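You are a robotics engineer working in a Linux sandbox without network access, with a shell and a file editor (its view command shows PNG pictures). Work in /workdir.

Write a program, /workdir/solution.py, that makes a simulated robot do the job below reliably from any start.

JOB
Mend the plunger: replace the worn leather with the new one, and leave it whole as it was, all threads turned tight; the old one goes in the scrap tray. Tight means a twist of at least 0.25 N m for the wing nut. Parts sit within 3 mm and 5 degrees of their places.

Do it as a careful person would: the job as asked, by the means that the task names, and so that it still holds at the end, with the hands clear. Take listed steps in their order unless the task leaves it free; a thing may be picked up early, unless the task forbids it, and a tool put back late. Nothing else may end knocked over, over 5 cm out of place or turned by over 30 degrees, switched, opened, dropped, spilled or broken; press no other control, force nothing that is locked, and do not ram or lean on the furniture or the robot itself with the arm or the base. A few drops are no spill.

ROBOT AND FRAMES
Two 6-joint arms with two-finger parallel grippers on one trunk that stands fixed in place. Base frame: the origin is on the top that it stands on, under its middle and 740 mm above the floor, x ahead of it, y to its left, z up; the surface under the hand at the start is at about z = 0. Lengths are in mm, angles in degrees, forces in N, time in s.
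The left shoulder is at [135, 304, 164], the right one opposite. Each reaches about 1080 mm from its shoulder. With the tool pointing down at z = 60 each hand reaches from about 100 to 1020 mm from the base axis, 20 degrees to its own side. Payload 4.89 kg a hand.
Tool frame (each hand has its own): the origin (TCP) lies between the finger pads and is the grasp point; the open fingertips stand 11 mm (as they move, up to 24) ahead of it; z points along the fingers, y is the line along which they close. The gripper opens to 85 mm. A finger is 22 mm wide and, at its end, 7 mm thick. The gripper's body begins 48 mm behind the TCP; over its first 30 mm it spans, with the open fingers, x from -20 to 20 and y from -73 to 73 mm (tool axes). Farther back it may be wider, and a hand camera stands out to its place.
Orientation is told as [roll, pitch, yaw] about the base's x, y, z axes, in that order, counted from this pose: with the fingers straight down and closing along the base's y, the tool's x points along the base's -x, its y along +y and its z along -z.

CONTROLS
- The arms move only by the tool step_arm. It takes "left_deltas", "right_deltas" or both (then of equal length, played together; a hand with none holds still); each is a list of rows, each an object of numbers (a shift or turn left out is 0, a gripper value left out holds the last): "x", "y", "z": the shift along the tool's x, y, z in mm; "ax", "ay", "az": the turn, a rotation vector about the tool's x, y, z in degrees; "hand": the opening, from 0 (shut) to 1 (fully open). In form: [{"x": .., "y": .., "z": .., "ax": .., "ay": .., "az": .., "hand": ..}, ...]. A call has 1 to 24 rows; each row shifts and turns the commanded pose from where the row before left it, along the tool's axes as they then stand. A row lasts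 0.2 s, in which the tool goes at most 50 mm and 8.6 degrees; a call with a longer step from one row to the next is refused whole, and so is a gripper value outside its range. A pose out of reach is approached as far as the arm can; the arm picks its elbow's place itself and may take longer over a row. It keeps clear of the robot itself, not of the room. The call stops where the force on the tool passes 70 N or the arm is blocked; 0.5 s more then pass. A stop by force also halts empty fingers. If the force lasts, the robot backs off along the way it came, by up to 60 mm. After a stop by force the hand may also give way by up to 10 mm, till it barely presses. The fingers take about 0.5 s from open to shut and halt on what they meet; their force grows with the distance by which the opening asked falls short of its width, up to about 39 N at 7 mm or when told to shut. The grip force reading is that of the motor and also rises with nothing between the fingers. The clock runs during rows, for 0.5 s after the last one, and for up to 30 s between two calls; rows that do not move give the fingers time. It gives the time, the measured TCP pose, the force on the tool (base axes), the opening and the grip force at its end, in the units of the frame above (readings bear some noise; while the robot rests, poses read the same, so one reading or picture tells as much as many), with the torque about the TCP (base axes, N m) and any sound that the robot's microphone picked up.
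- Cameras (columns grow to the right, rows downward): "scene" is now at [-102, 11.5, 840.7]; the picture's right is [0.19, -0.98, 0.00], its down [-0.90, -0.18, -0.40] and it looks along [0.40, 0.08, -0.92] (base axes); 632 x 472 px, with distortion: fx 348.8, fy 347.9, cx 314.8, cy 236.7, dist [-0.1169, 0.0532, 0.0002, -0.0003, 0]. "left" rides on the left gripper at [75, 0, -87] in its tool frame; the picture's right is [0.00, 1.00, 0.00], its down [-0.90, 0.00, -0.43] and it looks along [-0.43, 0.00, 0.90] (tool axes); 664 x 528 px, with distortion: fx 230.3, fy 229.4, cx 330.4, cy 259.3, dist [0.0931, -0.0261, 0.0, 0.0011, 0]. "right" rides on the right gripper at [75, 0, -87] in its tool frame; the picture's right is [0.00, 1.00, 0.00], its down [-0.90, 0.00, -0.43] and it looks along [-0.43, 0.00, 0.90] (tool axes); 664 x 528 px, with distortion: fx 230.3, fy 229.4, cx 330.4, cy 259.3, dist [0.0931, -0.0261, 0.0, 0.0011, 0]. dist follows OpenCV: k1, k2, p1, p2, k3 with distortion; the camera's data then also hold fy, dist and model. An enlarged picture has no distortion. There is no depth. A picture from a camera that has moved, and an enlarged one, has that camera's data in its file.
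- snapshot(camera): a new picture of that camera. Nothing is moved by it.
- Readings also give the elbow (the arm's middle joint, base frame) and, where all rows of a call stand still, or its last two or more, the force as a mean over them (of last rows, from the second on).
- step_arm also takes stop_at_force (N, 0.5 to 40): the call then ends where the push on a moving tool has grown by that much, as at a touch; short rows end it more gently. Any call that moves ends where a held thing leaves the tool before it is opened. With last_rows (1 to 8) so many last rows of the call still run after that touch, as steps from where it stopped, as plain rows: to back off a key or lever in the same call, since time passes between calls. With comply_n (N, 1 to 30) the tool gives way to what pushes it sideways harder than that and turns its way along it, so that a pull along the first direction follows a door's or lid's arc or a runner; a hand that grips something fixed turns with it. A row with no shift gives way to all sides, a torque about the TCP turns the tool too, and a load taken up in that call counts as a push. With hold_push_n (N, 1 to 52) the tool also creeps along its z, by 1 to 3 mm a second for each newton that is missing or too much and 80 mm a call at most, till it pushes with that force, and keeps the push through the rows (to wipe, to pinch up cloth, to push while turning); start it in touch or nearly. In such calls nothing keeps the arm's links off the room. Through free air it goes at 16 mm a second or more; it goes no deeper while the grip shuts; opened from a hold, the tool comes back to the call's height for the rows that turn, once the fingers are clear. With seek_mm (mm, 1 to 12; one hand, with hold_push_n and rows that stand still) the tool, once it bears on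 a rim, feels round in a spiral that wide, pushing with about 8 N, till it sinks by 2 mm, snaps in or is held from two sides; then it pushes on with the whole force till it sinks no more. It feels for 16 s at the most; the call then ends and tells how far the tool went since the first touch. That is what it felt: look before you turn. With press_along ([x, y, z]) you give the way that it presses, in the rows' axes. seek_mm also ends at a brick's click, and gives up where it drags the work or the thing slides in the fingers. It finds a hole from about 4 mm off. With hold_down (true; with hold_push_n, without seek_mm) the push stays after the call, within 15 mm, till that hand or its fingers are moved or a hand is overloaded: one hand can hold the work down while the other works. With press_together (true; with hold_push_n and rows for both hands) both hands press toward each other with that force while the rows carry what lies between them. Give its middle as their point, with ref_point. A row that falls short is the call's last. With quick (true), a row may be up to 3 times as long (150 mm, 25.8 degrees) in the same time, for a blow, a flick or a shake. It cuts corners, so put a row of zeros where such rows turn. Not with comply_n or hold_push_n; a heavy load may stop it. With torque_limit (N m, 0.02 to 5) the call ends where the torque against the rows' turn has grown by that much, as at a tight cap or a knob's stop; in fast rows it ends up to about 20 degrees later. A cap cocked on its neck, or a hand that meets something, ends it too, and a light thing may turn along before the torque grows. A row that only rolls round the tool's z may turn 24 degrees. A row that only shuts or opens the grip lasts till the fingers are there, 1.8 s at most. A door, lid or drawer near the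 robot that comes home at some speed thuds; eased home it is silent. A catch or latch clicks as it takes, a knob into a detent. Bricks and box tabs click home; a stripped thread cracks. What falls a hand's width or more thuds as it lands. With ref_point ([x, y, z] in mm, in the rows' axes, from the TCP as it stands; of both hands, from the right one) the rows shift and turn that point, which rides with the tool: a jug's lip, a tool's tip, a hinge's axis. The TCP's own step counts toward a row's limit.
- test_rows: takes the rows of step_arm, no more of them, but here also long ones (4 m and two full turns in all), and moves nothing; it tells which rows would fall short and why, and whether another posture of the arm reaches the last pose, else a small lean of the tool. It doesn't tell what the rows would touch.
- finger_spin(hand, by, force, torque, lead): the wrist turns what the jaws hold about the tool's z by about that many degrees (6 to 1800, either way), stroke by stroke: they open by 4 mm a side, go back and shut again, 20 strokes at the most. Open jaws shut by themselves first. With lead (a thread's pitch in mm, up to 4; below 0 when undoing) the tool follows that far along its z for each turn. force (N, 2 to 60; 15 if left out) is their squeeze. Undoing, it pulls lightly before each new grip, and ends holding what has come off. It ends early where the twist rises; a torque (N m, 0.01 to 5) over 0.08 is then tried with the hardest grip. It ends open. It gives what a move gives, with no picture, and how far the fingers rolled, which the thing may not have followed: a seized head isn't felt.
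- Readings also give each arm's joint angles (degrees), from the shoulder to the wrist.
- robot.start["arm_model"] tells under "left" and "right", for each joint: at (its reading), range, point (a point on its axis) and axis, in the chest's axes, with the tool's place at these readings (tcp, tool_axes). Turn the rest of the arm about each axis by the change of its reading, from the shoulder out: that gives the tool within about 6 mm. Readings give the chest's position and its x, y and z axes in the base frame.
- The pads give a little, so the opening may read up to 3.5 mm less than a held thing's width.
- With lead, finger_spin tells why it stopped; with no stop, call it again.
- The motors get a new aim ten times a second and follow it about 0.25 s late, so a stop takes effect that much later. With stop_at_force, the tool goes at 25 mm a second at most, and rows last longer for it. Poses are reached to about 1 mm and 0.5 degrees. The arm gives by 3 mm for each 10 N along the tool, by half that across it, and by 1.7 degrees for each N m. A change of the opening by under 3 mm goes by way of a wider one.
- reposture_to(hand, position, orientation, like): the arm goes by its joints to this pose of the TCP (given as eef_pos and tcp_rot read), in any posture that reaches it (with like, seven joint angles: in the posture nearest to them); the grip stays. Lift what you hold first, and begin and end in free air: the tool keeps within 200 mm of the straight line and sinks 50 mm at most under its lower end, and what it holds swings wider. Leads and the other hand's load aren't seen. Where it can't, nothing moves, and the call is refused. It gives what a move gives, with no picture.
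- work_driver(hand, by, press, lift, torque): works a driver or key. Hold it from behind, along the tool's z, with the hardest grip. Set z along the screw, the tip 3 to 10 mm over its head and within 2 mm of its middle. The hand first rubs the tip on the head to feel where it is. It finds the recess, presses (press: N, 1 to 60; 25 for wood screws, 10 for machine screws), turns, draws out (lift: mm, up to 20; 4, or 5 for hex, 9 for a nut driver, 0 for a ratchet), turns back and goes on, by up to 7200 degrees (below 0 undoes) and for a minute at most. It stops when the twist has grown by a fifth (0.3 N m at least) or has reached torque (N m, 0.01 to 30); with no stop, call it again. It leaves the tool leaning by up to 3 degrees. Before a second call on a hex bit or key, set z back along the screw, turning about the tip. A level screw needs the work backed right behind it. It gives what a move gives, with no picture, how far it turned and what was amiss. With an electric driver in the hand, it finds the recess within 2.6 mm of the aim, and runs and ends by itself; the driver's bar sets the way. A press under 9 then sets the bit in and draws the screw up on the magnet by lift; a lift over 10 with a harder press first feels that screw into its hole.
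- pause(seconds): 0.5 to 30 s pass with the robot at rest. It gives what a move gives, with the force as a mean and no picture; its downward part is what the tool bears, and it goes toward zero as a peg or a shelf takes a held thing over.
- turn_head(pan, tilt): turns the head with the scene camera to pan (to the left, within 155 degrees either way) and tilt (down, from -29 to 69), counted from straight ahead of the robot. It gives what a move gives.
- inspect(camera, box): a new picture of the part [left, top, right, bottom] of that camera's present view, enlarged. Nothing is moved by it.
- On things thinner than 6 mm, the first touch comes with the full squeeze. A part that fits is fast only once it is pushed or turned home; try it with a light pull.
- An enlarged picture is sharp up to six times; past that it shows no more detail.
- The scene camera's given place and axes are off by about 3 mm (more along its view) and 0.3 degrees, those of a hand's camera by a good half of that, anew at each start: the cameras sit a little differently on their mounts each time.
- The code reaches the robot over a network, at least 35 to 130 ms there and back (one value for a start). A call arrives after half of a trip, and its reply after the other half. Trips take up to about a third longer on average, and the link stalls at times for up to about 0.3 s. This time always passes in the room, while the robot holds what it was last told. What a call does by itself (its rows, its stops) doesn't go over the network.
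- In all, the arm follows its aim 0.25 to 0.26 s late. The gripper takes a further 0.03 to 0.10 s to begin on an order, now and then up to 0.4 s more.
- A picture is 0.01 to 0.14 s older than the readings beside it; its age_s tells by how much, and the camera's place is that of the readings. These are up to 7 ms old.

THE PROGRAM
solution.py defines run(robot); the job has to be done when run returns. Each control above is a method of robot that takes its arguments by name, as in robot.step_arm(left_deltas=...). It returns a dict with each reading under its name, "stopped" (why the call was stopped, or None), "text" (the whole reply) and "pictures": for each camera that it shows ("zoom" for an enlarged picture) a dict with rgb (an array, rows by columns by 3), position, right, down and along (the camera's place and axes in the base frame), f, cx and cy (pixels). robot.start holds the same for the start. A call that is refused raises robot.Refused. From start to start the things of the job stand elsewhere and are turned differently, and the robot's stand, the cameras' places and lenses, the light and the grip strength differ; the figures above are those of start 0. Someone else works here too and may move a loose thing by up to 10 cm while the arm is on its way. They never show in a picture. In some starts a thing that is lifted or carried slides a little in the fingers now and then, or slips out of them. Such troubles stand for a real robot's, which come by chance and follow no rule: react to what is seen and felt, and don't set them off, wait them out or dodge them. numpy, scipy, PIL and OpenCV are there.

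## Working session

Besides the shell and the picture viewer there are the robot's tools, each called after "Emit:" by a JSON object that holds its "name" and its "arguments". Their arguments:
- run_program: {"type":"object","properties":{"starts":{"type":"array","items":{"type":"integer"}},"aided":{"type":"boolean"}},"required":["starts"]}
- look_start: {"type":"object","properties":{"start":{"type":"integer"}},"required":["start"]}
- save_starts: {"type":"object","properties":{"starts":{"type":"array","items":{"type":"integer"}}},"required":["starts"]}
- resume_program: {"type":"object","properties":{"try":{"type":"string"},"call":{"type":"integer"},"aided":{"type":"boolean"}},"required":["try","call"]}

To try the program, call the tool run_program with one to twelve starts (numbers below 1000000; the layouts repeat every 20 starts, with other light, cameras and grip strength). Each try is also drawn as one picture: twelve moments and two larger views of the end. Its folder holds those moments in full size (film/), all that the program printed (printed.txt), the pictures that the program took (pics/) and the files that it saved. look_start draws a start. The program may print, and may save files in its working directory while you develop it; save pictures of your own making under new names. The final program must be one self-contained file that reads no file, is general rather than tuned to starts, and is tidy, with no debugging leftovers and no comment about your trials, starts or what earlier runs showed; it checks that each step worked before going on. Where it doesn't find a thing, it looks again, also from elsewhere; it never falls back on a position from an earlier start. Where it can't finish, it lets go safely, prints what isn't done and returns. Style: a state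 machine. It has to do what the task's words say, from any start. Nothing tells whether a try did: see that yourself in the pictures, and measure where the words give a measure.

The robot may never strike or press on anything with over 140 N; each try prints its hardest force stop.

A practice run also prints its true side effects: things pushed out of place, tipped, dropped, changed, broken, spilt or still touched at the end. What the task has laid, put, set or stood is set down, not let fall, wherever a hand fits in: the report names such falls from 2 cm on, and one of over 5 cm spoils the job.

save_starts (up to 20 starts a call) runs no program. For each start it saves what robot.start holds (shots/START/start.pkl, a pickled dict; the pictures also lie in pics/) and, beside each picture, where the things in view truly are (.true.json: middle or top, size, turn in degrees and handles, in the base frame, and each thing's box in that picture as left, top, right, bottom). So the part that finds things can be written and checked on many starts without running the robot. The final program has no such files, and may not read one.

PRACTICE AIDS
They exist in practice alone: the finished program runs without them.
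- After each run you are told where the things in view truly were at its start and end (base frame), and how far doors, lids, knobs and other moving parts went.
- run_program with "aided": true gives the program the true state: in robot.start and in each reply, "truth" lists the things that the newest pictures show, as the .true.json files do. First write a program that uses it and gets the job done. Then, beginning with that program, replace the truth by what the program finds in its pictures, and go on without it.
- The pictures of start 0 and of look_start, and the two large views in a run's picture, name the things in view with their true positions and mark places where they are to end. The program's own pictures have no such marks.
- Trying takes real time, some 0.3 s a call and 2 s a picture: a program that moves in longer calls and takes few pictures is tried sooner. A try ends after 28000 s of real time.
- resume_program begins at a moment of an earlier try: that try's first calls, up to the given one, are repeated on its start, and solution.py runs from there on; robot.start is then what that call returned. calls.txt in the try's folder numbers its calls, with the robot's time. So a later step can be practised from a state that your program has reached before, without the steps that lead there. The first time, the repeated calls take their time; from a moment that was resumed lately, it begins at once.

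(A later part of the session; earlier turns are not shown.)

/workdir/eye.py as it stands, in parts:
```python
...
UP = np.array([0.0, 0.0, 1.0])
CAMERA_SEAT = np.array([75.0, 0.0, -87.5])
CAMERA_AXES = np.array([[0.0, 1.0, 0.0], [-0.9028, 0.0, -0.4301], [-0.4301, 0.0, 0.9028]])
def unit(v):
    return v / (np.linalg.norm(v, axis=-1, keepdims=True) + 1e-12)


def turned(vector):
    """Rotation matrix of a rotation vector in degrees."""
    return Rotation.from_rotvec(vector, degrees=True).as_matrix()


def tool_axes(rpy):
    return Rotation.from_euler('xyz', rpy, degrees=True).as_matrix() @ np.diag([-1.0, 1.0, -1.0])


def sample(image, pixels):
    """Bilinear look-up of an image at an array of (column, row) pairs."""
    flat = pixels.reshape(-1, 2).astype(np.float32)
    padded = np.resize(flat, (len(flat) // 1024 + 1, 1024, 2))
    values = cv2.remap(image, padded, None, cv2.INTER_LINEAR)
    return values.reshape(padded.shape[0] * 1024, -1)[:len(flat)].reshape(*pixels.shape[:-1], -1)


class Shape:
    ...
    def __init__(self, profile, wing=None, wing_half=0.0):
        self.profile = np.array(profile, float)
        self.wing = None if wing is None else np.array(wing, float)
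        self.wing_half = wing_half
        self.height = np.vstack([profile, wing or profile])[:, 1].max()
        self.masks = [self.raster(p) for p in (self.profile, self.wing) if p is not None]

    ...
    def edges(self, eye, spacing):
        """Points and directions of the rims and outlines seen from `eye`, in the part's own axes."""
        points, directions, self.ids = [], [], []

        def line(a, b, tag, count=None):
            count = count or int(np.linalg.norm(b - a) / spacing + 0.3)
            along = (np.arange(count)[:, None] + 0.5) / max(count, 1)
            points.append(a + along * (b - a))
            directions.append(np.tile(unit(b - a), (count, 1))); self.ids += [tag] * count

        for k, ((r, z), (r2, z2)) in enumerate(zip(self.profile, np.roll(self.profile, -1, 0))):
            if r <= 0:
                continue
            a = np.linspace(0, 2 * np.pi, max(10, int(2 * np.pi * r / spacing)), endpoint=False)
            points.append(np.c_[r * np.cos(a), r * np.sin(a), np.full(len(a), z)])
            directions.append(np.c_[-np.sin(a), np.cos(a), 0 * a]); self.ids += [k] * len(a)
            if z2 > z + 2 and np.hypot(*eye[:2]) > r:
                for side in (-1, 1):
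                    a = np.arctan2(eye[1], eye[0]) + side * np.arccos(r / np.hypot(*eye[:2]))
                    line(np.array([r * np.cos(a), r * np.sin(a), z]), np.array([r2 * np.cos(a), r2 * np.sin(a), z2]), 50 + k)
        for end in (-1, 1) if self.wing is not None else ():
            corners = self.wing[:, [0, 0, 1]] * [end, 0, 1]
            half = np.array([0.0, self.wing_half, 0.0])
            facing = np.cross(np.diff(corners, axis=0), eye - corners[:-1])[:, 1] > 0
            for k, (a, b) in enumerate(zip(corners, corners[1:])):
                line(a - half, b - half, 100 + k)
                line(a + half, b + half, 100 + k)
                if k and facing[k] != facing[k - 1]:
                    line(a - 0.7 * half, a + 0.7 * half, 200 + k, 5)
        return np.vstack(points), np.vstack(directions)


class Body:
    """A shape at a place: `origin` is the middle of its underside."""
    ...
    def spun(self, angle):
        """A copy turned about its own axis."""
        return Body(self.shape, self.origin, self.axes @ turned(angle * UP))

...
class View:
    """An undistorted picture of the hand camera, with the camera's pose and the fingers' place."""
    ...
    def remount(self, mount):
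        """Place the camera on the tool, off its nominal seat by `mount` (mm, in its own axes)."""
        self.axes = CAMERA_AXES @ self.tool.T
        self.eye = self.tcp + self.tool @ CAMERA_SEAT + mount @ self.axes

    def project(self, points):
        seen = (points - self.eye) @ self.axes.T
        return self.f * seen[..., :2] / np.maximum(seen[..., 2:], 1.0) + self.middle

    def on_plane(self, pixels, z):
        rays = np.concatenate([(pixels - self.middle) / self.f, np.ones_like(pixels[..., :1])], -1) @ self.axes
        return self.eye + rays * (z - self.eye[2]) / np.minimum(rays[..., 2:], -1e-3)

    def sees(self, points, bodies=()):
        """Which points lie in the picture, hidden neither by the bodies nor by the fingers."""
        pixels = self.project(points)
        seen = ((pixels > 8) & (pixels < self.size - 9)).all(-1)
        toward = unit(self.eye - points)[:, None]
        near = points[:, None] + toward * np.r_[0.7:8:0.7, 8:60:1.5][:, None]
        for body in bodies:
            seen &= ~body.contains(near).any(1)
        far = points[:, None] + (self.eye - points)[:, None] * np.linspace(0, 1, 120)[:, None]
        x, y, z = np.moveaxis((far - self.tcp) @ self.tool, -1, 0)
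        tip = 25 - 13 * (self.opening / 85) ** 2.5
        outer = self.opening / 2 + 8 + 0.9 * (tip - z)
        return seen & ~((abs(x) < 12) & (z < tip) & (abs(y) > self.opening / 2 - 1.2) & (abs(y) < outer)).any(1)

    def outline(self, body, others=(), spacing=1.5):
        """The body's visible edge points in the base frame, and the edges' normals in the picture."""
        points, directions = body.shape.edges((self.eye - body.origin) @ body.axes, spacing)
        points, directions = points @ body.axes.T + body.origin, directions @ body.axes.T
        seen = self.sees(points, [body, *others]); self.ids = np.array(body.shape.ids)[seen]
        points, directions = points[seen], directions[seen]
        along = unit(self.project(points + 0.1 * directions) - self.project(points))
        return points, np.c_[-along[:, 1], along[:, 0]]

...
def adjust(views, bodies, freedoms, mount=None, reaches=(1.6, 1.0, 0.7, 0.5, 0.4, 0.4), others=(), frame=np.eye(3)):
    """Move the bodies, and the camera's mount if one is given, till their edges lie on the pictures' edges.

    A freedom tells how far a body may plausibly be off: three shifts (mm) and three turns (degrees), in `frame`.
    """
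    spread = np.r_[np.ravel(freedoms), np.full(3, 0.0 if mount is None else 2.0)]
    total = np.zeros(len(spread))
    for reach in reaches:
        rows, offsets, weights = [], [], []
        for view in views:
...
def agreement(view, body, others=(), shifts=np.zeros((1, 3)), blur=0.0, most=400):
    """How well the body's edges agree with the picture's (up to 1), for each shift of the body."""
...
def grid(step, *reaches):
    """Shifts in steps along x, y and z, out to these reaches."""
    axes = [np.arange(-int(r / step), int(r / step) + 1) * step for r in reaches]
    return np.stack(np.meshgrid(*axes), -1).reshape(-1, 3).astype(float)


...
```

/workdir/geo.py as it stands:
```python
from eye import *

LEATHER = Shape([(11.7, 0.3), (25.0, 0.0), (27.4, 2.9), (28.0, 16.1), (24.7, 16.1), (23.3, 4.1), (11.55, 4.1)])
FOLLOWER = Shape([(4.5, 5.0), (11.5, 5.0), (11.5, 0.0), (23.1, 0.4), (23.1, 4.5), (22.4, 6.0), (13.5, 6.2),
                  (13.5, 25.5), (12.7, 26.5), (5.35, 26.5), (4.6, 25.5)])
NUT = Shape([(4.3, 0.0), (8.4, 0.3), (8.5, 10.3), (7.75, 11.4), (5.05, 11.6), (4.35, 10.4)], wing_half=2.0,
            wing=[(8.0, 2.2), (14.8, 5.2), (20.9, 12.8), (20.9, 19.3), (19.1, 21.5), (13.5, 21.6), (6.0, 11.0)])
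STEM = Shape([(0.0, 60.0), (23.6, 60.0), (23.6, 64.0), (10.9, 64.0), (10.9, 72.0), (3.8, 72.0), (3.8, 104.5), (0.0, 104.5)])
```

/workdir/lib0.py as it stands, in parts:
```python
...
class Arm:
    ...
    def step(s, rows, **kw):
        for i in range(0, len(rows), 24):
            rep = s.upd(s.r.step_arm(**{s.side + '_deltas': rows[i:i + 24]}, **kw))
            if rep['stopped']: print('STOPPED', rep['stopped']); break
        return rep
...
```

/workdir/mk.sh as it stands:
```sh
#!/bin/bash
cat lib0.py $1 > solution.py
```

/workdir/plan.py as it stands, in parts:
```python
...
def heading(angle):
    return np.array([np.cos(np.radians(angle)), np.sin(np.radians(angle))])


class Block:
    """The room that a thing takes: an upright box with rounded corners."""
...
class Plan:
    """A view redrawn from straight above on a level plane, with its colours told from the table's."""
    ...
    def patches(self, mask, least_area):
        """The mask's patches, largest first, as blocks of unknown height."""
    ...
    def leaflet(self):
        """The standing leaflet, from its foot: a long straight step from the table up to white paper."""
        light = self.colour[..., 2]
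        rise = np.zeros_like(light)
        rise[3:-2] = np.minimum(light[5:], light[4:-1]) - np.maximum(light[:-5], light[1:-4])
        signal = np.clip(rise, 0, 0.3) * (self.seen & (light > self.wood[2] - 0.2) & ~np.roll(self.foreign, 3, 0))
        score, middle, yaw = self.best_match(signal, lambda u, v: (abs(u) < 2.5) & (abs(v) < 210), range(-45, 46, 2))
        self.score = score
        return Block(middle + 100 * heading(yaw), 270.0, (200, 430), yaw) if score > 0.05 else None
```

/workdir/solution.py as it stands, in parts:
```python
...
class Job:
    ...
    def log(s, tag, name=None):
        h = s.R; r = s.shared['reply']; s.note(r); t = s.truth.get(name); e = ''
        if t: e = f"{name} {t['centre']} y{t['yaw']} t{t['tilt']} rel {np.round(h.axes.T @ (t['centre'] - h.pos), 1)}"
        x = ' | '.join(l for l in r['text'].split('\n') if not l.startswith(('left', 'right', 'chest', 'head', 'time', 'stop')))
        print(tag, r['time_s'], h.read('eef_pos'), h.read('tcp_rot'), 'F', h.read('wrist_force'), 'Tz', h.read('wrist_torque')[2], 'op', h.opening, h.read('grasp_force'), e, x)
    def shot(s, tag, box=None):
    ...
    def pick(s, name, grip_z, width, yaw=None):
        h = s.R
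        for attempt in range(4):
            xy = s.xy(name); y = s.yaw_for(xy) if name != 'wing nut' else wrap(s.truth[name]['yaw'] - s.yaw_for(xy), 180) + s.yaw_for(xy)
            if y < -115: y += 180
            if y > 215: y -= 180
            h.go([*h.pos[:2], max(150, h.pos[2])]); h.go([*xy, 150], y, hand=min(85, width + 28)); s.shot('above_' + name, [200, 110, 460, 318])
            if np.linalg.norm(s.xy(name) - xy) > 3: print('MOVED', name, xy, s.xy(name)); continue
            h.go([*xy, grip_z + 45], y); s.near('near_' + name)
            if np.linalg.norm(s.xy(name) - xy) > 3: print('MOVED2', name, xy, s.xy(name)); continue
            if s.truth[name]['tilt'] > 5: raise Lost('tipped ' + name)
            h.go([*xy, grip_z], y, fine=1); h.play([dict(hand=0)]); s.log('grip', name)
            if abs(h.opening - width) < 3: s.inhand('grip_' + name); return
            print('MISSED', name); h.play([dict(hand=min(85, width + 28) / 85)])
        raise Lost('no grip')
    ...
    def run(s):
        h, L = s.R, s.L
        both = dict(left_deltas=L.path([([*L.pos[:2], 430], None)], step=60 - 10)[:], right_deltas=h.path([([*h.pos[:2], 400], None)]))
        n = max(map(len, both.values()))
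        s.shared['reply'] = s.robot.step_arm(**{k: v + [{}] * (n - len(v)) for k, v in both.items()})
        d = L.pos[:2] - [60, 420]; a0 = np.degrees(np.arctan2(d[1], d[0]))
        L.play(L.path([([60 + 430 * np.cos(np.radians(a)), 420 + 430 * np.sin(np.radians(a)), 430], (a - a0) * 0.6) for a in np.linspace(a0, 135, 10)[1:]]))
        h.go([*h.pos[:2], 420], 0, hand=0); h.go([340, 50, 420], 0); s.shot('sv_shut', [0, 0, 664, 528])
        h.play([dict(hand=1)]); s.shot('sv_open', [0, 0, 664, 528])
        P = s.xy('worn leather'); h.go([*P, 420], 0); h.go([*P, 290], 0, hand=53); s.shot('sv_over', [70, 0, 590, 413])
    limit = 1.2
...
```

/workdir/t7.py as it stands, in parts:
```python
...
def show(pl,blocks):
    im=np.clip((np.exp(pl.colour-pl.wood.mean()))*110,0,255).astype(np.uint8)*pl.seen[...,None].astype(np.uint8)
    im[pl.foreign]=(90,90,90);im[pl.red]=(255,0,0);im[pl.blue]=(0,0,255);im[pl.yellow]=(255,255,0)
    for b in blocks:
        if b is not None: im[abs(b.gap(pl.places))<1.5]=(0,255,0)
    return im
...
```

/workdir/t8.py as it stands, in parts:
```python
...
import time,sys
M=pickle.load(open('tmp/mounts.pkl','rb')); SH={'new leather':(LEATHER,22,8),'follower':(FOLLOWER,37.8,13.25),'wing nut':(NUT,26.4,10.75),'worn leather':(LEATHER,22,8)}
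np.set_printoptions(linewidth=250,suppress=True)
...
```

```bash
cd /workdir
python - <<'E'
s=open('plan.py').read()
s=s.replace("""        signal = np.clip(rise, 0, 0.3) * (self.seen""","""        rise[np.roll(light, -2, 0) > np.log(260)] *= 4
        signal = np.clip(rise, 0, 0.3) * (self.seen""")
s=s.replace("        self.score = score\n","").replace("if score > 0.05","if score > 0.16")
open('plan.py','w').write(s)
E
cat > arm.py <<'E'
from plan import *


class Trouble(Exception):
    """A step did not work."""


class Slipped(Trouble):
    """What the fingers held is gone."""


def wrap(angle, period=360.0):
    return (angle + period / 2) % period - period / 2


def upright(yaw):
    return tool_axes([0.0, 0.0, yaw])


STILL = [{}]


class Arm:
    """One arm. `line`, `spin` and `fingers` write rows onward from the aim, and `play` runs them."""

    def __init__(self, robot, side):
        self.robot, self.side, self.reply = robot, side, robot.start
        self.base = np.add(robot.start['arm_model'][side]['point'][0], robot.start['chest position'])[:2]
        away = self.pos[:2] - self.base
        self.offset = np.linalg.norm(away) * np.sin(np.arctan2(away[1], away[0]) - np.radians(self.read('joint angles')[0]))
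        self.sync()

    def read(self, name):
        return self.reply[f'{self.side}_{name}']

    @property
    def pos(self):
        return np.array(self.read('eef_pos'), float)

    @property
    def axes(self):
        return tool_axes(self.read('tcp_rot'))

    @property
    def opening(self):
        return self.read('opening')

    def sync(self):
        """Take the measured pose as the aim. The yaw counts on past half a turn, as the wrist does."""
        joints = self.read('joint angles')
        rough = joints[0] - joints[6]
        self.aim, self.aim_axes, self.yaw = self.pos, self.axes, rough + wrap(self.read('tcp_rot')[2] - rough)

    def yaw_range(self, place):
        """The yaws that the right wrist allows over a place."""
        away = place[:2] - self.base
        middle = np.degrees(np.arctan2(away[1], away[0]) - np.arcsin(np.clip(self.offset / np.linalg.norm(away), -1, 1)))
        return middle - 170, middle + 170

    def line(self, pos, axes=None, step=45.0):
        """Rows along a straight line."""
        pos, axes = np.array(pos, float), self.aim_axes if axes is None else axes
        turn = Rotation.from_matrix(self.aim_axes.T @ axes).as_rotvec(degrees=True)
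        count = int(max(1, np.ceil(np.linalg.norm(pos - self.aim) / step), np.ceil(np.linalg.norm(turn) / 7.5)))
        rows = []
        for i in range(count):
            shift = (pos - self.aim) @ self.aim_axes @ turned(turn * i / count)
            rows.append(dict(zip(('x', 'y', 'z', 'ax', 'ay', 'az'), (np.r_[shift, turn] / count).tolist())))
        self.yaw += wrap(np.degrees(np.arctan2(-axes[0, 1], axes[1, 1])) - self.yaw)
        self.aim, self.aim_axes = pos, axes
        return rows

    def to_height(self, z, step=45.0):
        return self.line([*self.aim[:2], z], step=step)

    def spin(self, by, pitch=0.0):
        """Rows that roll the tool anticlockwise, seen from above, following a thread of this pitch."""
        count = int(np.ceil(abs(by) / 23.0))
        rise = pitch * by / 360
        self.aim, self.aim_axes = self.aim - rise * self.aim_axes[:, 2], self.aim_axes @ turned(-by * UP)
        self.yaw += by
        return [{'az': float(-by / count), 'z': float(-rise / count)} for _ in range(count)]

    @staticmethod
    def fingers(opening):
        return [{'hand': float(min(opening, 85.0) / 85.0)}]

    def play(self, rows, **options):
        """Run the rows, and tell whether a touch or twist that was asked for ended them."""
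        for first in range(0, len(rows), 24):
            try:
                self.reply = self.robot.step_arm(**{f'{self.side}_deltas': rows[first:first + 24]}, **options)
            except self.robot.Refused as refusal:
                self.sync()
                raise Trouble(f'a move was refused: {refusal}')
            stopped = self.reply['stopped']
            if stopped or 'hold_push_n' in options:
                self.sync()
            if stopped and 'left the tool' in stopped:
                raise Slipped('the part slipped out of the fingers')
            if stopped and 'asked' not in stopped and 'seek_mm' not in options:
                raise Trouble(stopped)
            if stopped:
                return True
        return False

    def settle(self, pos, rows=(), **options):
        """End the rows at a place, and take out the error that is left."""
        if self.play([*rows, *self.line(pos), *STILL], **options):
            return True
        for _ in range(3):
            error = pos - self.pos
            if np.linalg.norm(error[:2]) < 0.4 and abs(error[2]) < 0.8:
                break
            self.play(self.line(self.aim + 0.8 * error))
        return False
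E
cat > job.py <<'E'
from arm import *
from geo import *

TRAVEL = 160.0      # TCP height at which whatever the fingers hold clears the stud
HOVER = 40.0        # height over the grip from which a part is measured
STUD_TOP = 104.5
BOSS_TOP = 72.0
TRAY_FLOOR = 4.0
PITCH = 1.25
TIGHT = 0.6         # N m, well over the 0.25 asked for
SURE = 0.55         # agreement from which a close look counts as a find
VIEWPOINTS = [(340.0, 50.0, 420.0), (440.0, -150.0, 420.0), (440.0, 250.0, 420.0), (250.0, 50.0, 420.0)]
LEVEL = [2.0, 2.0, 0.0, 0.0, 0.0, 8.0]
LOOSE = [3.0, 3.0, 3.0, 3.0, 3.0, 8.0]


class Part:
    """A loose part: how high it sits on the plunger, how it is gripped, and where it was last seen."""

    def __init__(self, name, shape, seat, grip, width, gape, colour):
        self.name, self.shape, self.seat, self.colour = name, shape, seat, colour
        self.grip, self.width, self.gape = grip, width, gape
        self.body = None

    def guesses(self, origin):
        return [Body(self.shape, origin).spun(yaw) for yaw in (range(0, 180, 8) if self.shape is NUT else [0])]


def hand_points(opening):
    """Points on the underside of the hand and its camera, in tool axes."""
    side, tip = opening / 2, fingertip(opening)
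    half = [(x, y, z) for x in (-11, 0, 11) for y, z in ((side, tip), (side + 7, tip), (side + 20, -3), (side + 31, -25))]
    half += [(x, y, -48) for x in (-20, 20) for y in (0, 20, 40, side + 31)]
    half += [(45 * np.cos(a), 45 * np.sin(a), -78) for a in np.linspace(0, np.pi, 7)]
    half += [(x, y, -62) for x in (55, 80, 105) for y in (0, 25)]
    return np.vstack([half, np.multiply(half, [1, -1, 1])])


class Job:
    """The state machine. Each state does one step, checks it, and returns the next state."""

    def __init__(self, robot):
        self.robot, self.arm = robot, Arm(robot, 'right')
        self.nut = Part('wing nut', NUT, 94.5, 26.4, 16.4, 53.0, 'steel')
        self.follower = Part('follower', FOLLOWER, 68.0, 37.8, 26.5, 48.0, 'brass')
        self.worn = Part('worn leather', LEATHER, 64.0, 22.0, 55.6, 76.0, 'dark')
        self.new = Part('new leather', LEATHER, 64.0, 22.0, 55.6, 76.0, 'tan')
        self.parts = [self.nut, self.follower, self.worn, self.new]
        self.mount = np.zeros(3)
        self.axis = self.plate = self.tray = self.leaflet = self.wood = self.holding = self.gripped = None
        self.clutter = [Block((0.0, 0.0), 900.0, radius=55.0)]
        self.tightened = False

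    def run(self):
        state, failures = self.park, {}
        while state is not None:
            try:
                state = state()
            except Trouble as trouble:
                print(f'{state.__name__}: {trouble}')
                failures[state] = failures.get(state, 0) + 1
                if failures[state] > 5:
                    self.give_up(state)
                    return
                self.recover()
        print('The plunger is mended and the worn leather lies in the scrap tray.')

    # States

    def park(self):
        """Swing the left arm out of the way, high over the table."""
        left = Arm(self.robot, 'left')
        away = left.pos[:2] - left.base
        rows = left.to_height(430.0)
        for angle in np.linspace(np.degrees(np.arctan2(away[1], away[0])), 135.0, 10)[1:]:
            rows += left.line([*(left.base + 430.0 * heading(angle)), 430.0])
        left.play(rows)
        return self.survey

    def survey(self):
        """Find the plunger, the tray, the new leather and what stands in the way."""
        for viewpoint in VIEWPOINTS:
            view = self.overview(viewpoint)
            plan = Plan(view)
            self.wood = plan.wood
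            self.leaflet = self.leaflet or plan.leaflet()
            self.tray = self.tray or Plan(view, 14.0).tray()
            for patch in plan.patches(plan.blue, 2500):
                if self.plate is None and np.allclose(patch.size, (108, 78), atol=25) and self.in_front(patch.middle):
                    self.worn.body = self.pick_out(self.worn, [*patch.middle, self.worn.seat])
                    self.plate = self.worn.body and Block(self.worn.body.origin, 16.0, (110, 80), patch.yaw)
            for patch in plan.patches(plan.yellow, 700):
                if self.new.body is None and patch.size[0] < 110 and self.in_front(patch.middle):
                    self.new.body = self.pick_out(self.new, [*patch.middle, 0.0])
            if self.plate and self.tray and self.new.body:
                known = [self.plate, self.tray, Block(self.new.body.origin, 0.0, radius=28.0), self.leaflet or self.tray]
                apart = np.min([block.gap(plan.places) for block in known], axis=0) > 22
                self.clutter += [patch for patch in plan.patches(plan.foreign & apart, 400) if patch.size[0] < 300]
                return self.calibrate
        raise Trouble('the plunger, the tray and the new leather are not all in sight')

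    def calibrate(self):
        """Look at the plunger from four sides, which gives both its axis and the camera's true seat."""
        arm, rough = self.arm, self.worn.body.origin
        self.mount, views, places = np.zeros(3), [], []
        arm.play(arm.line([*rough[:2], max(arm.aim[2], 170.0)]))
        for yaw in arm.yaw_range(rough)[1] - 35 - np.arange(4) * 90:
            arm.play(arm.spin(yaw - arm.yaw) + arm.line([*rough[:2], 170.0], upright(yaw)) + STILL * 2)
            views.append(self.look(rough + 22 * UP, 52))
            places.append(search(views[-1], self.worn.guesses(rough), (12, 12, 0), LEVEL)[0].origin)
        middle = np.mean(places, axis=0)
        self.mount += CAMERA_AXES @ np.mean([(middle - place) @ view.tool for view, place in zip(views, places)], axis=0)
        for view in views:
            view.remount(self.mount)
        stack = [self.worn, self.follower, self.nut]
        for part in stack:
            part.body = Body(part.shape, [*middle[:2], part.seat])
        self.nut.body = max(self.nut.guesses(self.nut.body.origin),
                            key=lambda body: sum(agreement(view, body, blur=0.6)[0] for view in views))
        bodies = [part.body for part in stack]
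        adjust(views, bodies, [LEVEL] * 3, self.mount, others=[Body(STEM, [*middle[:2], 0.0])])
        if min(np.mean([agreement(view, body, bodies)[0] for view in views]) for body in bodies) < 0.45:
            raise Trouble('the plunger does not look as expected')
        self.axis = np.mean([body.origin[:2] for body in bodies], axis=0)
        return self.unscrew

    def unscrew(self):
        """Undo the nut by half turns, trying after each whether it lifts off."""
        arm, nut = self.arm, self.nut
        self.find(nut)
        if not self.on_stud(nut):
            return self.lay_nut
        for _ in range(24):
            low, high = arm.yaw_range(self.axis)
            self.grip_nut(low + (nut.body.yaw - low) % 180)
            self.turn_nut(min(180.0, high - arm.yaw))
            if self.comes_free():
                return self.lay_nut
        raise Trouble('the nut does not come off')

    def lay_nut(self):
        if self.holding is not self.nut:
            self.find(self.nut)
            if self.on_stud(self.nut):
                return self.unscrew
        self.lay_aside(self.nut)
        return self.lay_follower

    def lay_follower(self):
        self.lay_aside(self.follower)
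        return self.scrap_worn

    def scrap_worn(self):
        """Set the worn leather down in the middle of the tray, watching the tray on the way down."""
        arm, worn = self.arm, self.worn
        self.take(worn, bound_for=self.tray.middle)
        for _ in range(6):
            aimed = self.tray.middle
            self.carry(aimed, self.best_yaw(worn, [*aimed, TRAY_FLOOR])[0])
            if self.tray_is_at(aimed):
                arm.play(arm.to_height(worn.grip + 50.0) + STILL * 3)
                if self.tray_is_at(aimed):
                    break
        else:
            raise Trouble('the tray does not stay put')
        self.set_down(TRAY_FLOOR)
        if not self.in_tray(worn):
            raise Trouble('the worn leather is not in the tray')
        return self.review if self.tightened else self.fit_leather

    def fit_leather(self):
        self.slide_on(self.new, BOSS_TOP)
        return self.fit_follower

    def fit_follower(self):
        self.slide_on(self.follower, STUD_TOP - 5.0)
        return self.start_nut

    def start_nut(self):
        """Set the nut on the stud and give it a first turn, till a light pull no longer lifts it."""
        arm, nut = self.arm, self.nut
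        self.take(nut)
        if self.on_stud(nut) and not self.comes_free():
            return self.run_down
        high = arm.yaw_range(self.axis)[1]
        self.carry(self.axis, high)
        offset = self.line_up(nut, STUD_TOP + 3.0)
        if not arm.play(arm.to_height(arm.aim[2] - 12.0, step=1.0), stop_at_force=4):
            self.check_hold()
            raise Trouble('the nut does not meet the stud')
        rows, pivot = arm.to_height(arm.aim[2] - 1.5), arm.aim + offset
        for _ in range(44):
            turn = turned(-7.5 * UP)
            rows += arm.line(pivot + turn @ (arm.aim - pivot) - UP * PITCH * 7.5 / 360, turn @ arm.aim_axes)
        jammed = arm.play(rows, torque_limit=0.3)
        nut.body = Body(NUT, [*self.axis, min(arm.pos[2] + offset[2], STUD_TOP - 3.0)]).spun(arm.yaw)
        if jammed:
            self.turn_nut(high - arm.yaw)
        if self.comes_free() or jammed:
            raise Trouble('the thread did not take')
        return self.run_down

    def run_down(self):
        """Screw the nut down by half turns, till it bears on the follower."""
        arm, nut = self.arm, self.nut
        for _ in range(24):
            low, high = arm.yaw_range(self.axis)
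            self.grip_nut(high - (high - nut.body.yaw) % 180)
            if self.turn_nut(max(-180.0, low - arm.yaw), torque_limit=0.25) or nut.body.origin[2] < nut.seat - 3.0:
                self.let_go(nut.gape)
                self.find(nut)
                if self.on_stud(nut) and nut.body.origin[2] < nut.seat + 1.5:
                    return self.tighten
                if not self.on_stud(nut):
                    return self.start_nut
        raise Trouble('the nut does not run down')

    def tighten(self):
        """Turn on in small steps till the wrist, at rest, reads the twist wanted."""
        arm, nut = self.arm, self.nut
        for _ in range(4):
            self.find(nut)
            low, high = arm.yaw_range(self.axis)
            self.grip_nut(high - (high - nut.body.yaw) % 180)
            twists = [0.0, 0.0]
            while arm.yaw > low + 7:
                arm.play(arm.spin(-7.0) + STILL * 3)
                twists.append(arm.read('wrist_torque')[2])
                if min(twists[-2:]) > TIGHT - 0.1 and np.mean(twists[-2:]) > TIGHT:
                    self.let_go(nut.gape)
                    self.tightened = True
                    return self.review
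            self.let_go(nut.gape)
        raise Trouble('the nut does not come tight')

    def review(self):
        """Look over the plunger and the tray once more, and leave the hand high above them."""
        arm = self.arm
        self.fly(self.axis, 150.0, 0.0)
        for part in (self.new, self.follower, self.nut):
            part.body = self.measure(part, part.body, 3.0) or part.body
            if not self.seated(part, 3.0):
                raise Trouble(f'the {part.name} is not in its place')
        self.fly(self.tray.middle, 280.0, 0.0)
        self.tray = Plan(self.look(), 14.0).tray() or self.tray
        self.worn.body = self.pick_out(self.worn, [*self.tray.middle, TRAY_FLOOR], 45.0) or self.hunt(self.worn)
        arm.play(arm.to_height(300.0))
        return None if self.in_tray(self.worn) else self.scrap_worn

    # Troubles

    def recover(self):
        """Get the hand clear, with the part still in it unless that is lost or held by the thread."""
        arm = self.arm
        try:
            arm.play(STILL * 5)
            if self.holding and (abs(arm.opening - self.holding.width) > 5 or self.on_stud(self.holding) and not self.comes_free()):
                self.let_go(self.holding.gape)
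            arm.play(arm.to_height(max(arm.aim[2], TRAVEL)))
        except Trouble as trouble:
            print(f'recover: {trouble}')

    def give_up(self, state):
        self.recover()
        try:
            if self.holding:
                self.lay_aside(self.holding)
        except Trouble as trouble:
            print(f'give_up: {trouble}')
            self.recover()
        steps = [self.park, self.survey, self.calibrate, self.unscrew, self.lay_nut, self.lay_follower, self.scrap_worn,
                 self.fit_leather, self.fit_follower, self.start_nut, self.run_down, self.tighten, self.review]
        print('Not done:', ', '.join(step.__name__.replace('_', ' ') for step in steps[steps.index(state):]))

    # Seeing

    def look(self, point=None, radius=None):
        """A picture of the right hand's camera: its whole view, or enlarged round a point."""
        arm, lens = self.arm, self.robot.start['pictures']['right']
        size = np.array(lens['rgb'].shape[1::-1])
        middle = half = size / 2
        if point is not None:
            seen = CAMERA_AXES @ ((point - arm.pos) @ arm.axes - CAMERA_SEAT)
            half = half * np.clip(lens['f'] * radius / seen[2] / half[1], 1 / 6, 1)
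            middle = np.clip(lens['f'] * seen[:2] / seen[2] + [lens['cx'], lens['cy']], half, size - half)
        box = np.round(np.r_[middle - half, middle + half]).astype(int).tolist()
        return View(self.robot.inspect(camera='right', box=box)['pictures']['zoom'], arm.pos, arm.axes, arm.opening, self.mount)

    def overview(self, viewpoint):
        arm = self.arm
        arm.play(arm.to_height(viewpoint[2]) + arm.spin(-arm.yaw) + arm.line(viewpoint, upright(0.0)) + arm.fingers(85) + STILL)
        return self.look()

    def neighbours(self, part, place):
        """The bodies that may hide some of a part at this place."""
        bodies = [other.body for other in self.parts if other is not part and other is not self.holding and other.body]
        bodies += [] if self.axis is None else [Body(STEM, [*self.axis, 0.0])]
        return [body for body in bodies if np.linalg.norm(body.origin[:2] - place[:2]) < 60]

    def coloured_as(self, part, view, body):
        """Whether the colour inside a fitted outline is the part's."""
        points = view.outline(body)[0]
        radial = (points - body.origin) - np.outer((points - body.origin) @ body.axes[:, 2], body.axes[:, 2])
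        inward = points + unit(radial) * np.where(np.linalg.norm(radial, axis=1) > 0.9 * body.shape.radius, -1.5, 1.5)[:, None]
        r, g, b = np.median(sample(view.colour, view.project(inward)), axis=0) - self.wood
        return {'steel': g - b < 0.3, 'brass': g - b > 0.2, 'tan': g - b > 0.2 and r > -0.4, 'dark': g - b < 0.3 and g < -0.3}[part.colour]

    def pick_out(self, part, origin, reach=15.0):
        """The part standing near a place, seen from where the hand is, or None."""
        origin = np.array(origin, float)
        view = self.look(origin + 10 * UP, reach + 38)
        body, score = search(view, part.guesses(origin), (reach, reach, 0), LEVEL)
        return body if score > SURE - 0.1 and self.coloured_as(part, view, body) else None

    def measure(self, part, guess, reach):
        """The part's pose from a close look round a guess, or None if it is not there."""
        view = self.look(guess.middle, reach + part.shape.radius + 8)
        others = self.neighbours(part, guess.origin)
        on_stud = np.linalg.norm(guess.origin[:2] - self.axis) < 6
        guesses = [guess.spun(angle) for angle in (range(0, 180, 8) if part is self.nut else [0])]
        body, score = search(view, guesses, (3, 3, 12) if on_stud else (reach, reach, 0), LOOSE, others)
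        if score < SURE or not self.coloured_as(part, view, body):
            return None
        if on_stud and part is self.nut and body.tilt < 6:
            body = Body(NUT, [*self.axis, body.origin[2]]).spun(body.yaw)
            adjust([view], [body], [[0, 0, 3, 0, 0, 8]], others=others)
        floor = TRAY_FLOOR if self.tray.gap(body.origin) < -10 else 0.0
        if body.tilt < 6 and abs(body.origin[2] - floor) < 3.5:
            body = Body(part.shape, view.on_plane(view.project(body.origin), floor)).spun(body.yaw)
            adjust([view], [body], [LEVEL], others=others)
        return body

    def find(self, part):
        """Bring the open hand over a part, and measure it there till two looks running agree."""
        agreed = 0
        for _ in range(10):
            guess = part.body
            self.fly(guess.origin, guess.origin[2] + part.grip + HOVER, self.best_yaw(part, guess.origin, guess.yaw)[0], part.gape)
            body = self.measure(part, guess, 12.0)
            if body is None:
                part.body, agreed = self.hunt(part), 0
                continue
            part.body = body
            moved = np.linalg.norm(body.origin[:2] - guess.origin[:2])
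            if agreed and moved < 1.2 or self.on_stud(part):
                return
            agreed = moved < 15
        raise Trouble(f'the {part.name} does not stay put')

    def hunt(self, part):
        """Search for a part that is not where it was: on the stud, then ever wider over the table."""
        last = part.body.origin[:2]
        self.fly(self.axis, TRAVEL, 0.0, 85)
        body = self.measure(part, Body(part.shape, [*self.axis, part.seat + 4.0]), 3.0)
        if body:
            return body
        tiles = sorted(last + grid(110.0, 440, 440, 0)[:, :2], key=lambda tile: np.linalg.norm(tile - last))
        tiles = [tile for tile in tiles if 40 < tile[0] < 700 and -420 < tile[1] < 560 and self.in_front(tile, -60)]
        for count, yaw in ((9, 0.0), (9, 150.0), (len(tiles), 0.0)):
            for tile in tiles[:count]:
                if np.linalg.norm(self.arm.aim[:2] - tile) > 170 or abs(self.arm.yaw - yaw) > 5 or self.arm.aim[2] < 300:
                    self.fly(np.maximum(last if count == 9 else tile, [200, -300]), 320.0, yaw, 85)
                body = self.pick_out(part, [*tile, 0.0], 60.0)
                if body and self.in_front(body.origin):
                    return body
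        raise Trouble(f'the {part.name} is nowhere to be seen')

    def in_hand(self, part):
        """The held part's pose, which may have slid since it was gripped."""
        arm = self.arm
        frame = upright(arm.yaw) @ upright(0.0)
        guess = Body(part.shape, arm.pos + arm.axes @ self.gripped).spun(arm.yaw)
        view = self.look(guess.middle, part.shape.radius + 14)
        guesses = [guess.spun(angle) for angle in (range(-24, 25, 8) if part is self.nut else [0])]
        body, score = search(view, guesses, (7, 0, 10), [3.0, 0.3, 3.0, 1.0, 3.0, 8.0], frame=frame)
        if score < SURE - 0.1:
            raise Trouble(f'the {part.name} cannot be made out in the fingers')
        if part is self.nut and np.linalg.norm(body.origin[:2] - guess.origin[:2]) < 1.3:
            body.origin[:2] = (body.origin[:2] + 2 * guess.origin[:2]) / 3
        return body

    def tray_is_at(self, place):
        """Look for the tray past the held leather, from higher up if it does not show."""
        self.check_hold()
        tray = Plan(self.look(), 14.0, self.wood, ahead=0.36).tray()
        for viewpoint in VIEWPOINTS:
            if tray is None:
                self.arm.play(self.arm.to_height(viewpoint[2]) + self.arm.line(viewpoint) + STILL)
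                tray = Plan(self.look(), 14.0, self.wood, ahead=0.36).tray()
        if tray is None:
            raise Trouble('the tray is nowhere to be seen')
        if np.linalg.norm(tray.middle - place) < 9:
            return True
        self.tray = tray
        return False

    def in_front(self, place, margin=0.0):
        return self.leaflet is None or self.leaflet.gap(place) > margin

    def on_stud(self, part):
        return np.linalg.norm(part.body.origin[:2] - self.axis) < 9 and part.body.origin[2] > 50

    def seated(self, part, within):
        return self.on_stud(part) and abs(part.body.origin[2] - part.seat) < within and part.body.tilt < 1.5 * within

    def in_tray(self, part):
        return self.tray.gap(part.body.origin) < -28 and part.body.origin[2] < TRAY_FLOOR + 4 and part.body.tilt < 10

    # Room for the hand

    def obstacles(self, part):
        blocks = [*self.clutter, self.plate, Block(self.axis, 66.0, radius=25.0), Block(self.axis, STUD_TOP, radius=5.0)]
        for yaw, length, width in ((0, 150, 120), (180, 150, 120), (90, 120, 150), (270, 120, 150)):
            yaw += self.tray.yaw
            blocks.append(Block(self.tray.middle + (length / 2 - 3) * heading(yaw), 22.0, (6, width), yaw))
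        for other in self.parts:
            if other is not part:
                blocks.append(Block(other.body.middle, other.body.middle[2] + other.shape.height / 2, radius=other.shape.radius))
        return blocks + ([self.leaflet] if self.leaflet else [])

    def best_yaw(self, part, origin, wings=None):
        """The yaw with room for the hand to grip a part at this place and the least turning, and that room (mm)."""
        low, high = self.arm.yaw_range(np.array(origin))
        yaws = [np.clip(self.arm.yaw, low, high), *np.arange(low, high, 10.0)]
        if part is self.nut and wings is not None:
            yaws = np.arange(low + (wings - low) % 180, high, 180.0)
        blocks, hand = self.obstacles(part), hand_points(part.gape)

        def room(yaw):
            points = origin + part.grip * UP + hand @ upright(yaw).T
            return min(np.maximum(block.gap(points), 3 * (points[:, 2] - block.height)).min() for block in blocks)

        yaw = max(yaws, key=lambda yaw: min(room(yaw), 20.0) - abs(yaw - self.arm.yaw) / 100)
        return yaw, room(yaw)

    def free_spot(self, part):
        """A bare place on the table, near the plunger and well away from everything else."""
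        blocks = [*self.obstacles(part), self.tray]
        spots = [self.axis + distance * heading(angle) for distance in (115, 130, 150, 175) for angle in range(0, 360, 10)]
        spots = [spot for spot in spots if spot[0] > 110]

        def merit(spot):
            gap = min(block.gap(spot) - (50 if block.height > 110 else 0) for block in blocks)
            return min(gap, 75.0) - 0.3 * np.linalg.norm(spot - self.axis)

        return max(spots, key=merit)

    # Moving

    def fly(self, place, z, yaw, opening=None):
        """Bring the upright hand to a height over a place, by way of the travel height unless it is a small step."""
        arm = self.arm
        low, high = arm.yaw_range(place)
        yaw, rows = np.clip(yaw, low, high), []
        if opening is not None and abs(opening - arm.opening) > 4:
            rows += arm.fingers(opening)
        if np.linalg.norm(place[:2] - arm.aim[:2]) > 15 or abs(yaw - arm.yaw) > 20:
            top = max(TRAVEL, z, arm.aim[2])
            rows += arm.to_height(top) if top > arm.aim[2] else []
            rows += arm.spin(np.clip(arm.yaw, low, high) - arm.yaw)
            rows += arm.line([*place[:2], top]) + arm.spin(yaw - arm.yaw)
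        arm.play(rows + arm.line([*place[:2], z], upright(yaw)) + STILL * 2)
        if np.linalg.norm(arm.pos - arm.aim) > 5:
            arm.sync()
            raise Trouble('the place is out of reach')

    def take(self, part, bound_for=None):
        """Grip a part, wherever it is."""
        arm = self.arm
        if self.holding is part:
            return
        if bound_for is not None and self.on_stud(part):
            self.fly(self.axis, TRAVEL, self.best_yaw(part, [*bound_for, 0.0])[0])
        self.find(part)
        body = part.body
        yaw, room = self.best_yaw(part, body.origin, body.yaw)
        if room < 1:
            raise Trouble(f'there is no room to grip the {part.name}')
        goal = body.origin + part.grip * UP
        if abs(yaw - arm.yaw) > 10:
            self.fly(goal, arm.aim[2], yaw)
        if arm.settle(goal, arm.line([*goal[:2], arm.aim[2]], upright(yaw)), stop_at_force=8):
            raise Trouble(f'the fingers met something on the way to the {part.name}')
        self.close_on(part)
        self.gripped = (body.origin - arm.pos) @ arm.axes * [1, 0, 1]

    def close_on(self, part):
        self.arm.play(self.arm.fingers(0))
        self.holding = part
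        if abs(self.arm.opening - part.width) > 3.5:
            self.let_go(part.gape)
            raise Trouble(f'the fingers did not close on the {part.name}')

    def check_hold(self):
        if abs(self.arm.opening - self.holding.width) > 5:
            raise Slipped(f'the {self.holding.name} slipped out of the fingers')

    def let_go(self, opening):
        arm = self.arm
        self.holding = None
        arm.play(arm.fingers(opening) + arm.to_height(arm.aim[2] + HOVER) + STILL)

    def comes_free(self):
        """Pull lightly on the held part, and tell whether it follows."""
        arm = self.arm
        arm.play(arm.to_height(arm.aim[2] + 3.5) + STILL * 3)
        self.check_hold()
        if arm.read('wrist_force')[2] > -3.5 and arm.pos[2] > arm.aim[2] - 1.8:
            return True
        arm.play(arm.to_height(arm.aim[2] - 3.5))
        return False

    def carry(self, place, yaw):
        """Lift the held part, gently while it is on the stud, and bring it over a place."""
        arm, part = self.arm, self.holding
        if self.on_stud(part) and arm.play(arm.to_height(STUD_TOP + part.grip + 5), stop_at_force=15):
            raise Trouble(f'the {part.name} catches on the stud')
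        self.check_hold()
        part.body = Body(part.shape, [*(arm.aim[:2] + place) / 2, 0.0])
        self.fly(place, TRAVEL, yaw)
        self.check_hold()
        part.body = Body(part.shape, [*place, 0.0])

    def set_down(self, floor):
        """Lower the held part till it touches, let go, and see that it stands there."""
        arm, part = self.arm, self.holding
        rest = floor + part.grip
        arm.play(arm.to_height(rest + 28))
        self.check_hold()
        touched = arm.play(arm.to_height(rest + 8, step=5.0) + arm.to_height(rest - 8, step=2.0), stop_at_force=3)
        self.check_hold()
        if not touched or arm.pos[2] > rest + 14:
            raise Trouble(f'the {part.name} did not touch down where it should')
        guess = Body(part.shape, [*arm.pos[:2], floor]).spun(arm.yaw)
        self.let_go(part.width + 16)
        part.body = self.measure(part, guess, 10.0) or self.hunt(part)

    def lay_aside(self, part):
        spot = self.free_spot(part)
        self.take(part, bound_for=spot)
        self.carry(spot, self.best_yaw(part, [*spot, 0.0])[0])
        self.set_down(0.0)

    def line_up(self, part, z):
        """Hold the part level with its underside at a height on the plunger's axis. Gives its offset from the TCP."""
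        arm = self.arm
        body = self.in_hand(part)
        righting = turned(np.degrees(np.cross(body.axes[:, 2], UP)) * (body.tilt > 2.0))
        offset = righting @ (body.origin - arm.pos)
        goal = [*self.axis, z] - offset
        if arm.settle(goal, arm.line([*goal[:2], arm.aim[2]], righting @ arm.aim_axes), stop_at_force=6):
            raise Trouble(f'the {part.name} met the plunger too early')
        self.check_hold()
        part.body = Body(part.shape, [*self.axis, z])
        return offset

    def slide_on(self, part, catch):
        """Put a part over the stud and down on its seat; `catch` is the height at which its hole must line up."""
        arm = self.arm
        self.take(part)
        self.carry(self.axis, arm.yaw)
        offset = self.line_up(part, catch + 3.0)
        bottom = part.seat - offset[2]
        for seek in (None, 2, 4):
            if seek:
                arm.play(STILL * 2, hold_push_n=8, seek_mm=seek)
            if arm.pos[2] > bottom + 1.0:
                arm.play(arm.to_height(bottom - 4.0, step=2.5), stop_at_force=5)
            self.check_hold()
            if arm.pos[2] < bottom + 2.0:
                break
        if arm.pos[2] > part.seat + 12.0 - offset[2]:
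            raise Trouble(f'the {part.name} does not go over the stud')
        self.let_go(part.width + 16)
        part.body = self.measure(part, Body(part.shape, [*self.axis, part.seat]), 3.0) or self.hunt(part)
        if not self.seated(part, 1.8):
            raise Trouble(f'the {part.name} is not down on its seat')

    def grip_nut(self, yaw):
        """Grip the nut on the stud by its hub, with the wings between the fingers."""
        arm, nut = self.arm, self.nut
        self.holding = None
        rows = arm.fingers(nut.gape) + arm.spin(yaw - arm.yaw)
        goal = np.array([*self.axis, nut.body.origin[2] + nut.grip])
        if arm.aim[2] > goal[2] + 5:
            arm.play(rows + arm.line([*self.axis, arm.aim[2]], upright(yaw)))
            if arm.settle(goal, stop_at_force=8):
                raise Trouble('the fingers met something on the way to the nut')
        else:
            arm.play(rows + arm.line(goal, upright(yaw)))
        self.close_on(nut)
        self.gripped = nut.grip * UP

    def turn_nut(self, by, **options):
        """Turn the held nut on its thread, and tell whether the twist ended the turn."""
        arm, nut = self.arm, self.nut
        before = arm.yaw
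        stopped = arm.play(arm.spin(by, PITCH), **options)
        nut.body = Body(NUT, nut.body.origin + UP * PITCH * (arm.yaw - before) / 360).spun(arm.yaw)
        return stopped


def run(robot):
    Job(robot).run()
E
python - <<'E'
s=open('/workdir/eye.py').read()
s=s.replace("        self.height = np.vstack([profile, wing or profile])[:, 1].max()\n","        self.radius, self.height = np.vstack([profile, wing or profile]).max(0)\n")
s=s.replace("        tip = 25 - 13 * (self.opening / 85) ** 2.5\n","        tip = fingertip(self.opening) + 1\n")
s=s.replace("def sample(",'''def fingertip(opening):
    """How far the fingertips stand ahead of the TCP."""
    return 24.0 - 13.0 * (max(opening, 0.0) / 85.0) ** 2.5


def sample(''')
# drop the edge tags used only for fitting the shapes
open('/workdir/eye_tagged.py','w').write(s)
import re
s=s.replace("points, directions, self.ids = [], [], []","points, directions = [], []").replace("def line(a, b, tag, count=None)","def line(a, b, count=None)").replace("; self.ids += [tag] * count","").replace("; self.ids += [k] * len(a)","").replace(", 50 + k)",")").replace(", 100 + k)",")").replace(", 200 + k, 5)",", 5)").replace("; self.ids = np.array(body.shape.ids)[seen]","")
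s=s.replace("for k, ((r, z), (r2, z2)) in enumerate(zip(self.profile, np.roll(self.profile, -1, 0))):","for (r, z), (r2, z2) in zip(self.profile, np.roll(self.profile, -1, 0)):")
open('/workdir/eye.py','w').write(s)
E
cat > build.py <<'E'
import sys,re
out=open('head.py').read()
for f in ('eye','geo','plan','arm','job'):
    s=re.sub(r'^from (eye|geo|plan|arm) import \*\n','',open(f+'.py').read(),flags=re.M).strip('\n')
    out+=('' if f=='eye' else '\n\n')+s+'\n'
for extra in sys.argv[1:]: out+='\n\n'+open(extra+'.py').read()
open('solution.py','w').write(out)
E
cat > head.py <<'E'
"""Mend the plunger: nut off, follower off, worn leather to the tray, new leather on, follower on, nut tight.

The right hand does the work and the left is parked. Things are first found by colour in a view from above, then
measured by fitting the edges of their shapes to enlarged pictures of the hand's camera. Lengths are in mm.
"""
E
cat > dev.py <<'E'
import pickle as _pk, os as _os, inspect as _ins
np.set_printoptions(precision=1, suppress=True, linewidth=200)
_os.makedirs('data', exist_ok=True)
_S = dict(n=0, truth={}, log=open('data/log.txt', 'w'), job=None)
def _say(*a): print(*a, file=_S['log'], flush=True)
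def _who(): return '<'.join(f.function for f in _ins.stack(0)[2:8] if not f.function.startswith(('_', '<')) and f.function != 'run')
def _note(r):
    for t in r.get('truth', []):
        if 'centre' in t: _S['truth'][t['name']] = t
class _Robot:
    def __init__(s, r): s.r = r; s.start = r.start; s.Refused = r.Refused
    def step_arm(s, **k):
        r = s.r.step_arm(**k); _note(r); j = _S['job']; a = j.arm
        x = ' | '.join(l for l in r['text'].split('\n') if not l.startswith(('left', 'right', 'chest', 'head', 'time', 'stop', 'truth')))
        h = j.holding and _S['truth'].get(j.holding.name)
        _say(f"M {r['time_s']:.0f} {_who()} {r['right_eef_pos']} e{np.array(r['right_eef_pos']) - a.aim} y{a.yaw:.0f} F{r['right_wrist_force']} T{r['right_wrist_torque'][2]} o{r['right_opening']}", (h['centre'], h['yaw'], h['tilt']) if h else '', (r['stopped'] or '')[:70], x[:300])
        return r
    def inspect(s, **k):
        r = s.r.inspect(**k); _note(r); j = _S['job']; a = j.arm; _S['n'] += 1
        pic = dict(r['pictures']['zoom']); pic['png'] = cv2.imencode('.png', pic.pop('rgb'))[1]; tag = _who().split('<')[1]
        pic.update(tag=tag, truth=list(_S['truth'].values()), tcp=a.pos, rot=a.read('tcp_rot'), opening=a.opening, mount=j.mount.copy())
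        _pk.dump(pic, open(f"data/{_S['n']:03d}_{tag}.pkl", 'wb'))
        return r
def _wrap_search(f):
    def _g(view, guesses, *a, **k):
        b, q = f(view, guesses, *a, **k); _say(f"  S pic{_S['n']} {_who()} {b.origin} y{b.yaw:.0f} t{b.tilt:.1f} q{q:.2f}"); return b, q
    return _g
search = _wrap_search(search)
def _wrap_see(name):
    f = getattr(Job, name)
    def _g(s, part, *a, **k):
        b = f(s, part, *a, **k); t = _S['truth'].get(part.name)
        _say(f"  V {name} {part.name}", None if b is None else f"{b.middle} y{b.yaw:.0f} t{b.tilt:.1f}", 'true', t and (t['centre'], t['yaw'], t['tilt'])); return b
    setattr(Job, name, _g)
for _n in ('measure', 'pick_out', 'in_hand'): _wrap_see(_n)
def _wrap_colour(f):
    def _g(s, part, view, body):
        ok = f(s, part, view, body); _say('  C', part.name, ok, np.round(100 * s._rgb).astype(int) if hasattr(s, '_rgb') else ''); return ok
    return _g
Job.coloured_as = _wrap_colour(Job.coloured_as)
def run(robot):
    r = _Robot(robot); _S['job'] = j = Job(r)
    try: j.run()
    finally: _say('axis', j.axis, 'mount', j.mount, 'clutter', [(b.middle, b.size) for b in j.clutter])
E
python build.py dev && python -c "import ast;ast.parse(open('/workdir/solution.py').read())" && wc -l solution.py
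```

```text
1137 solution.py
```

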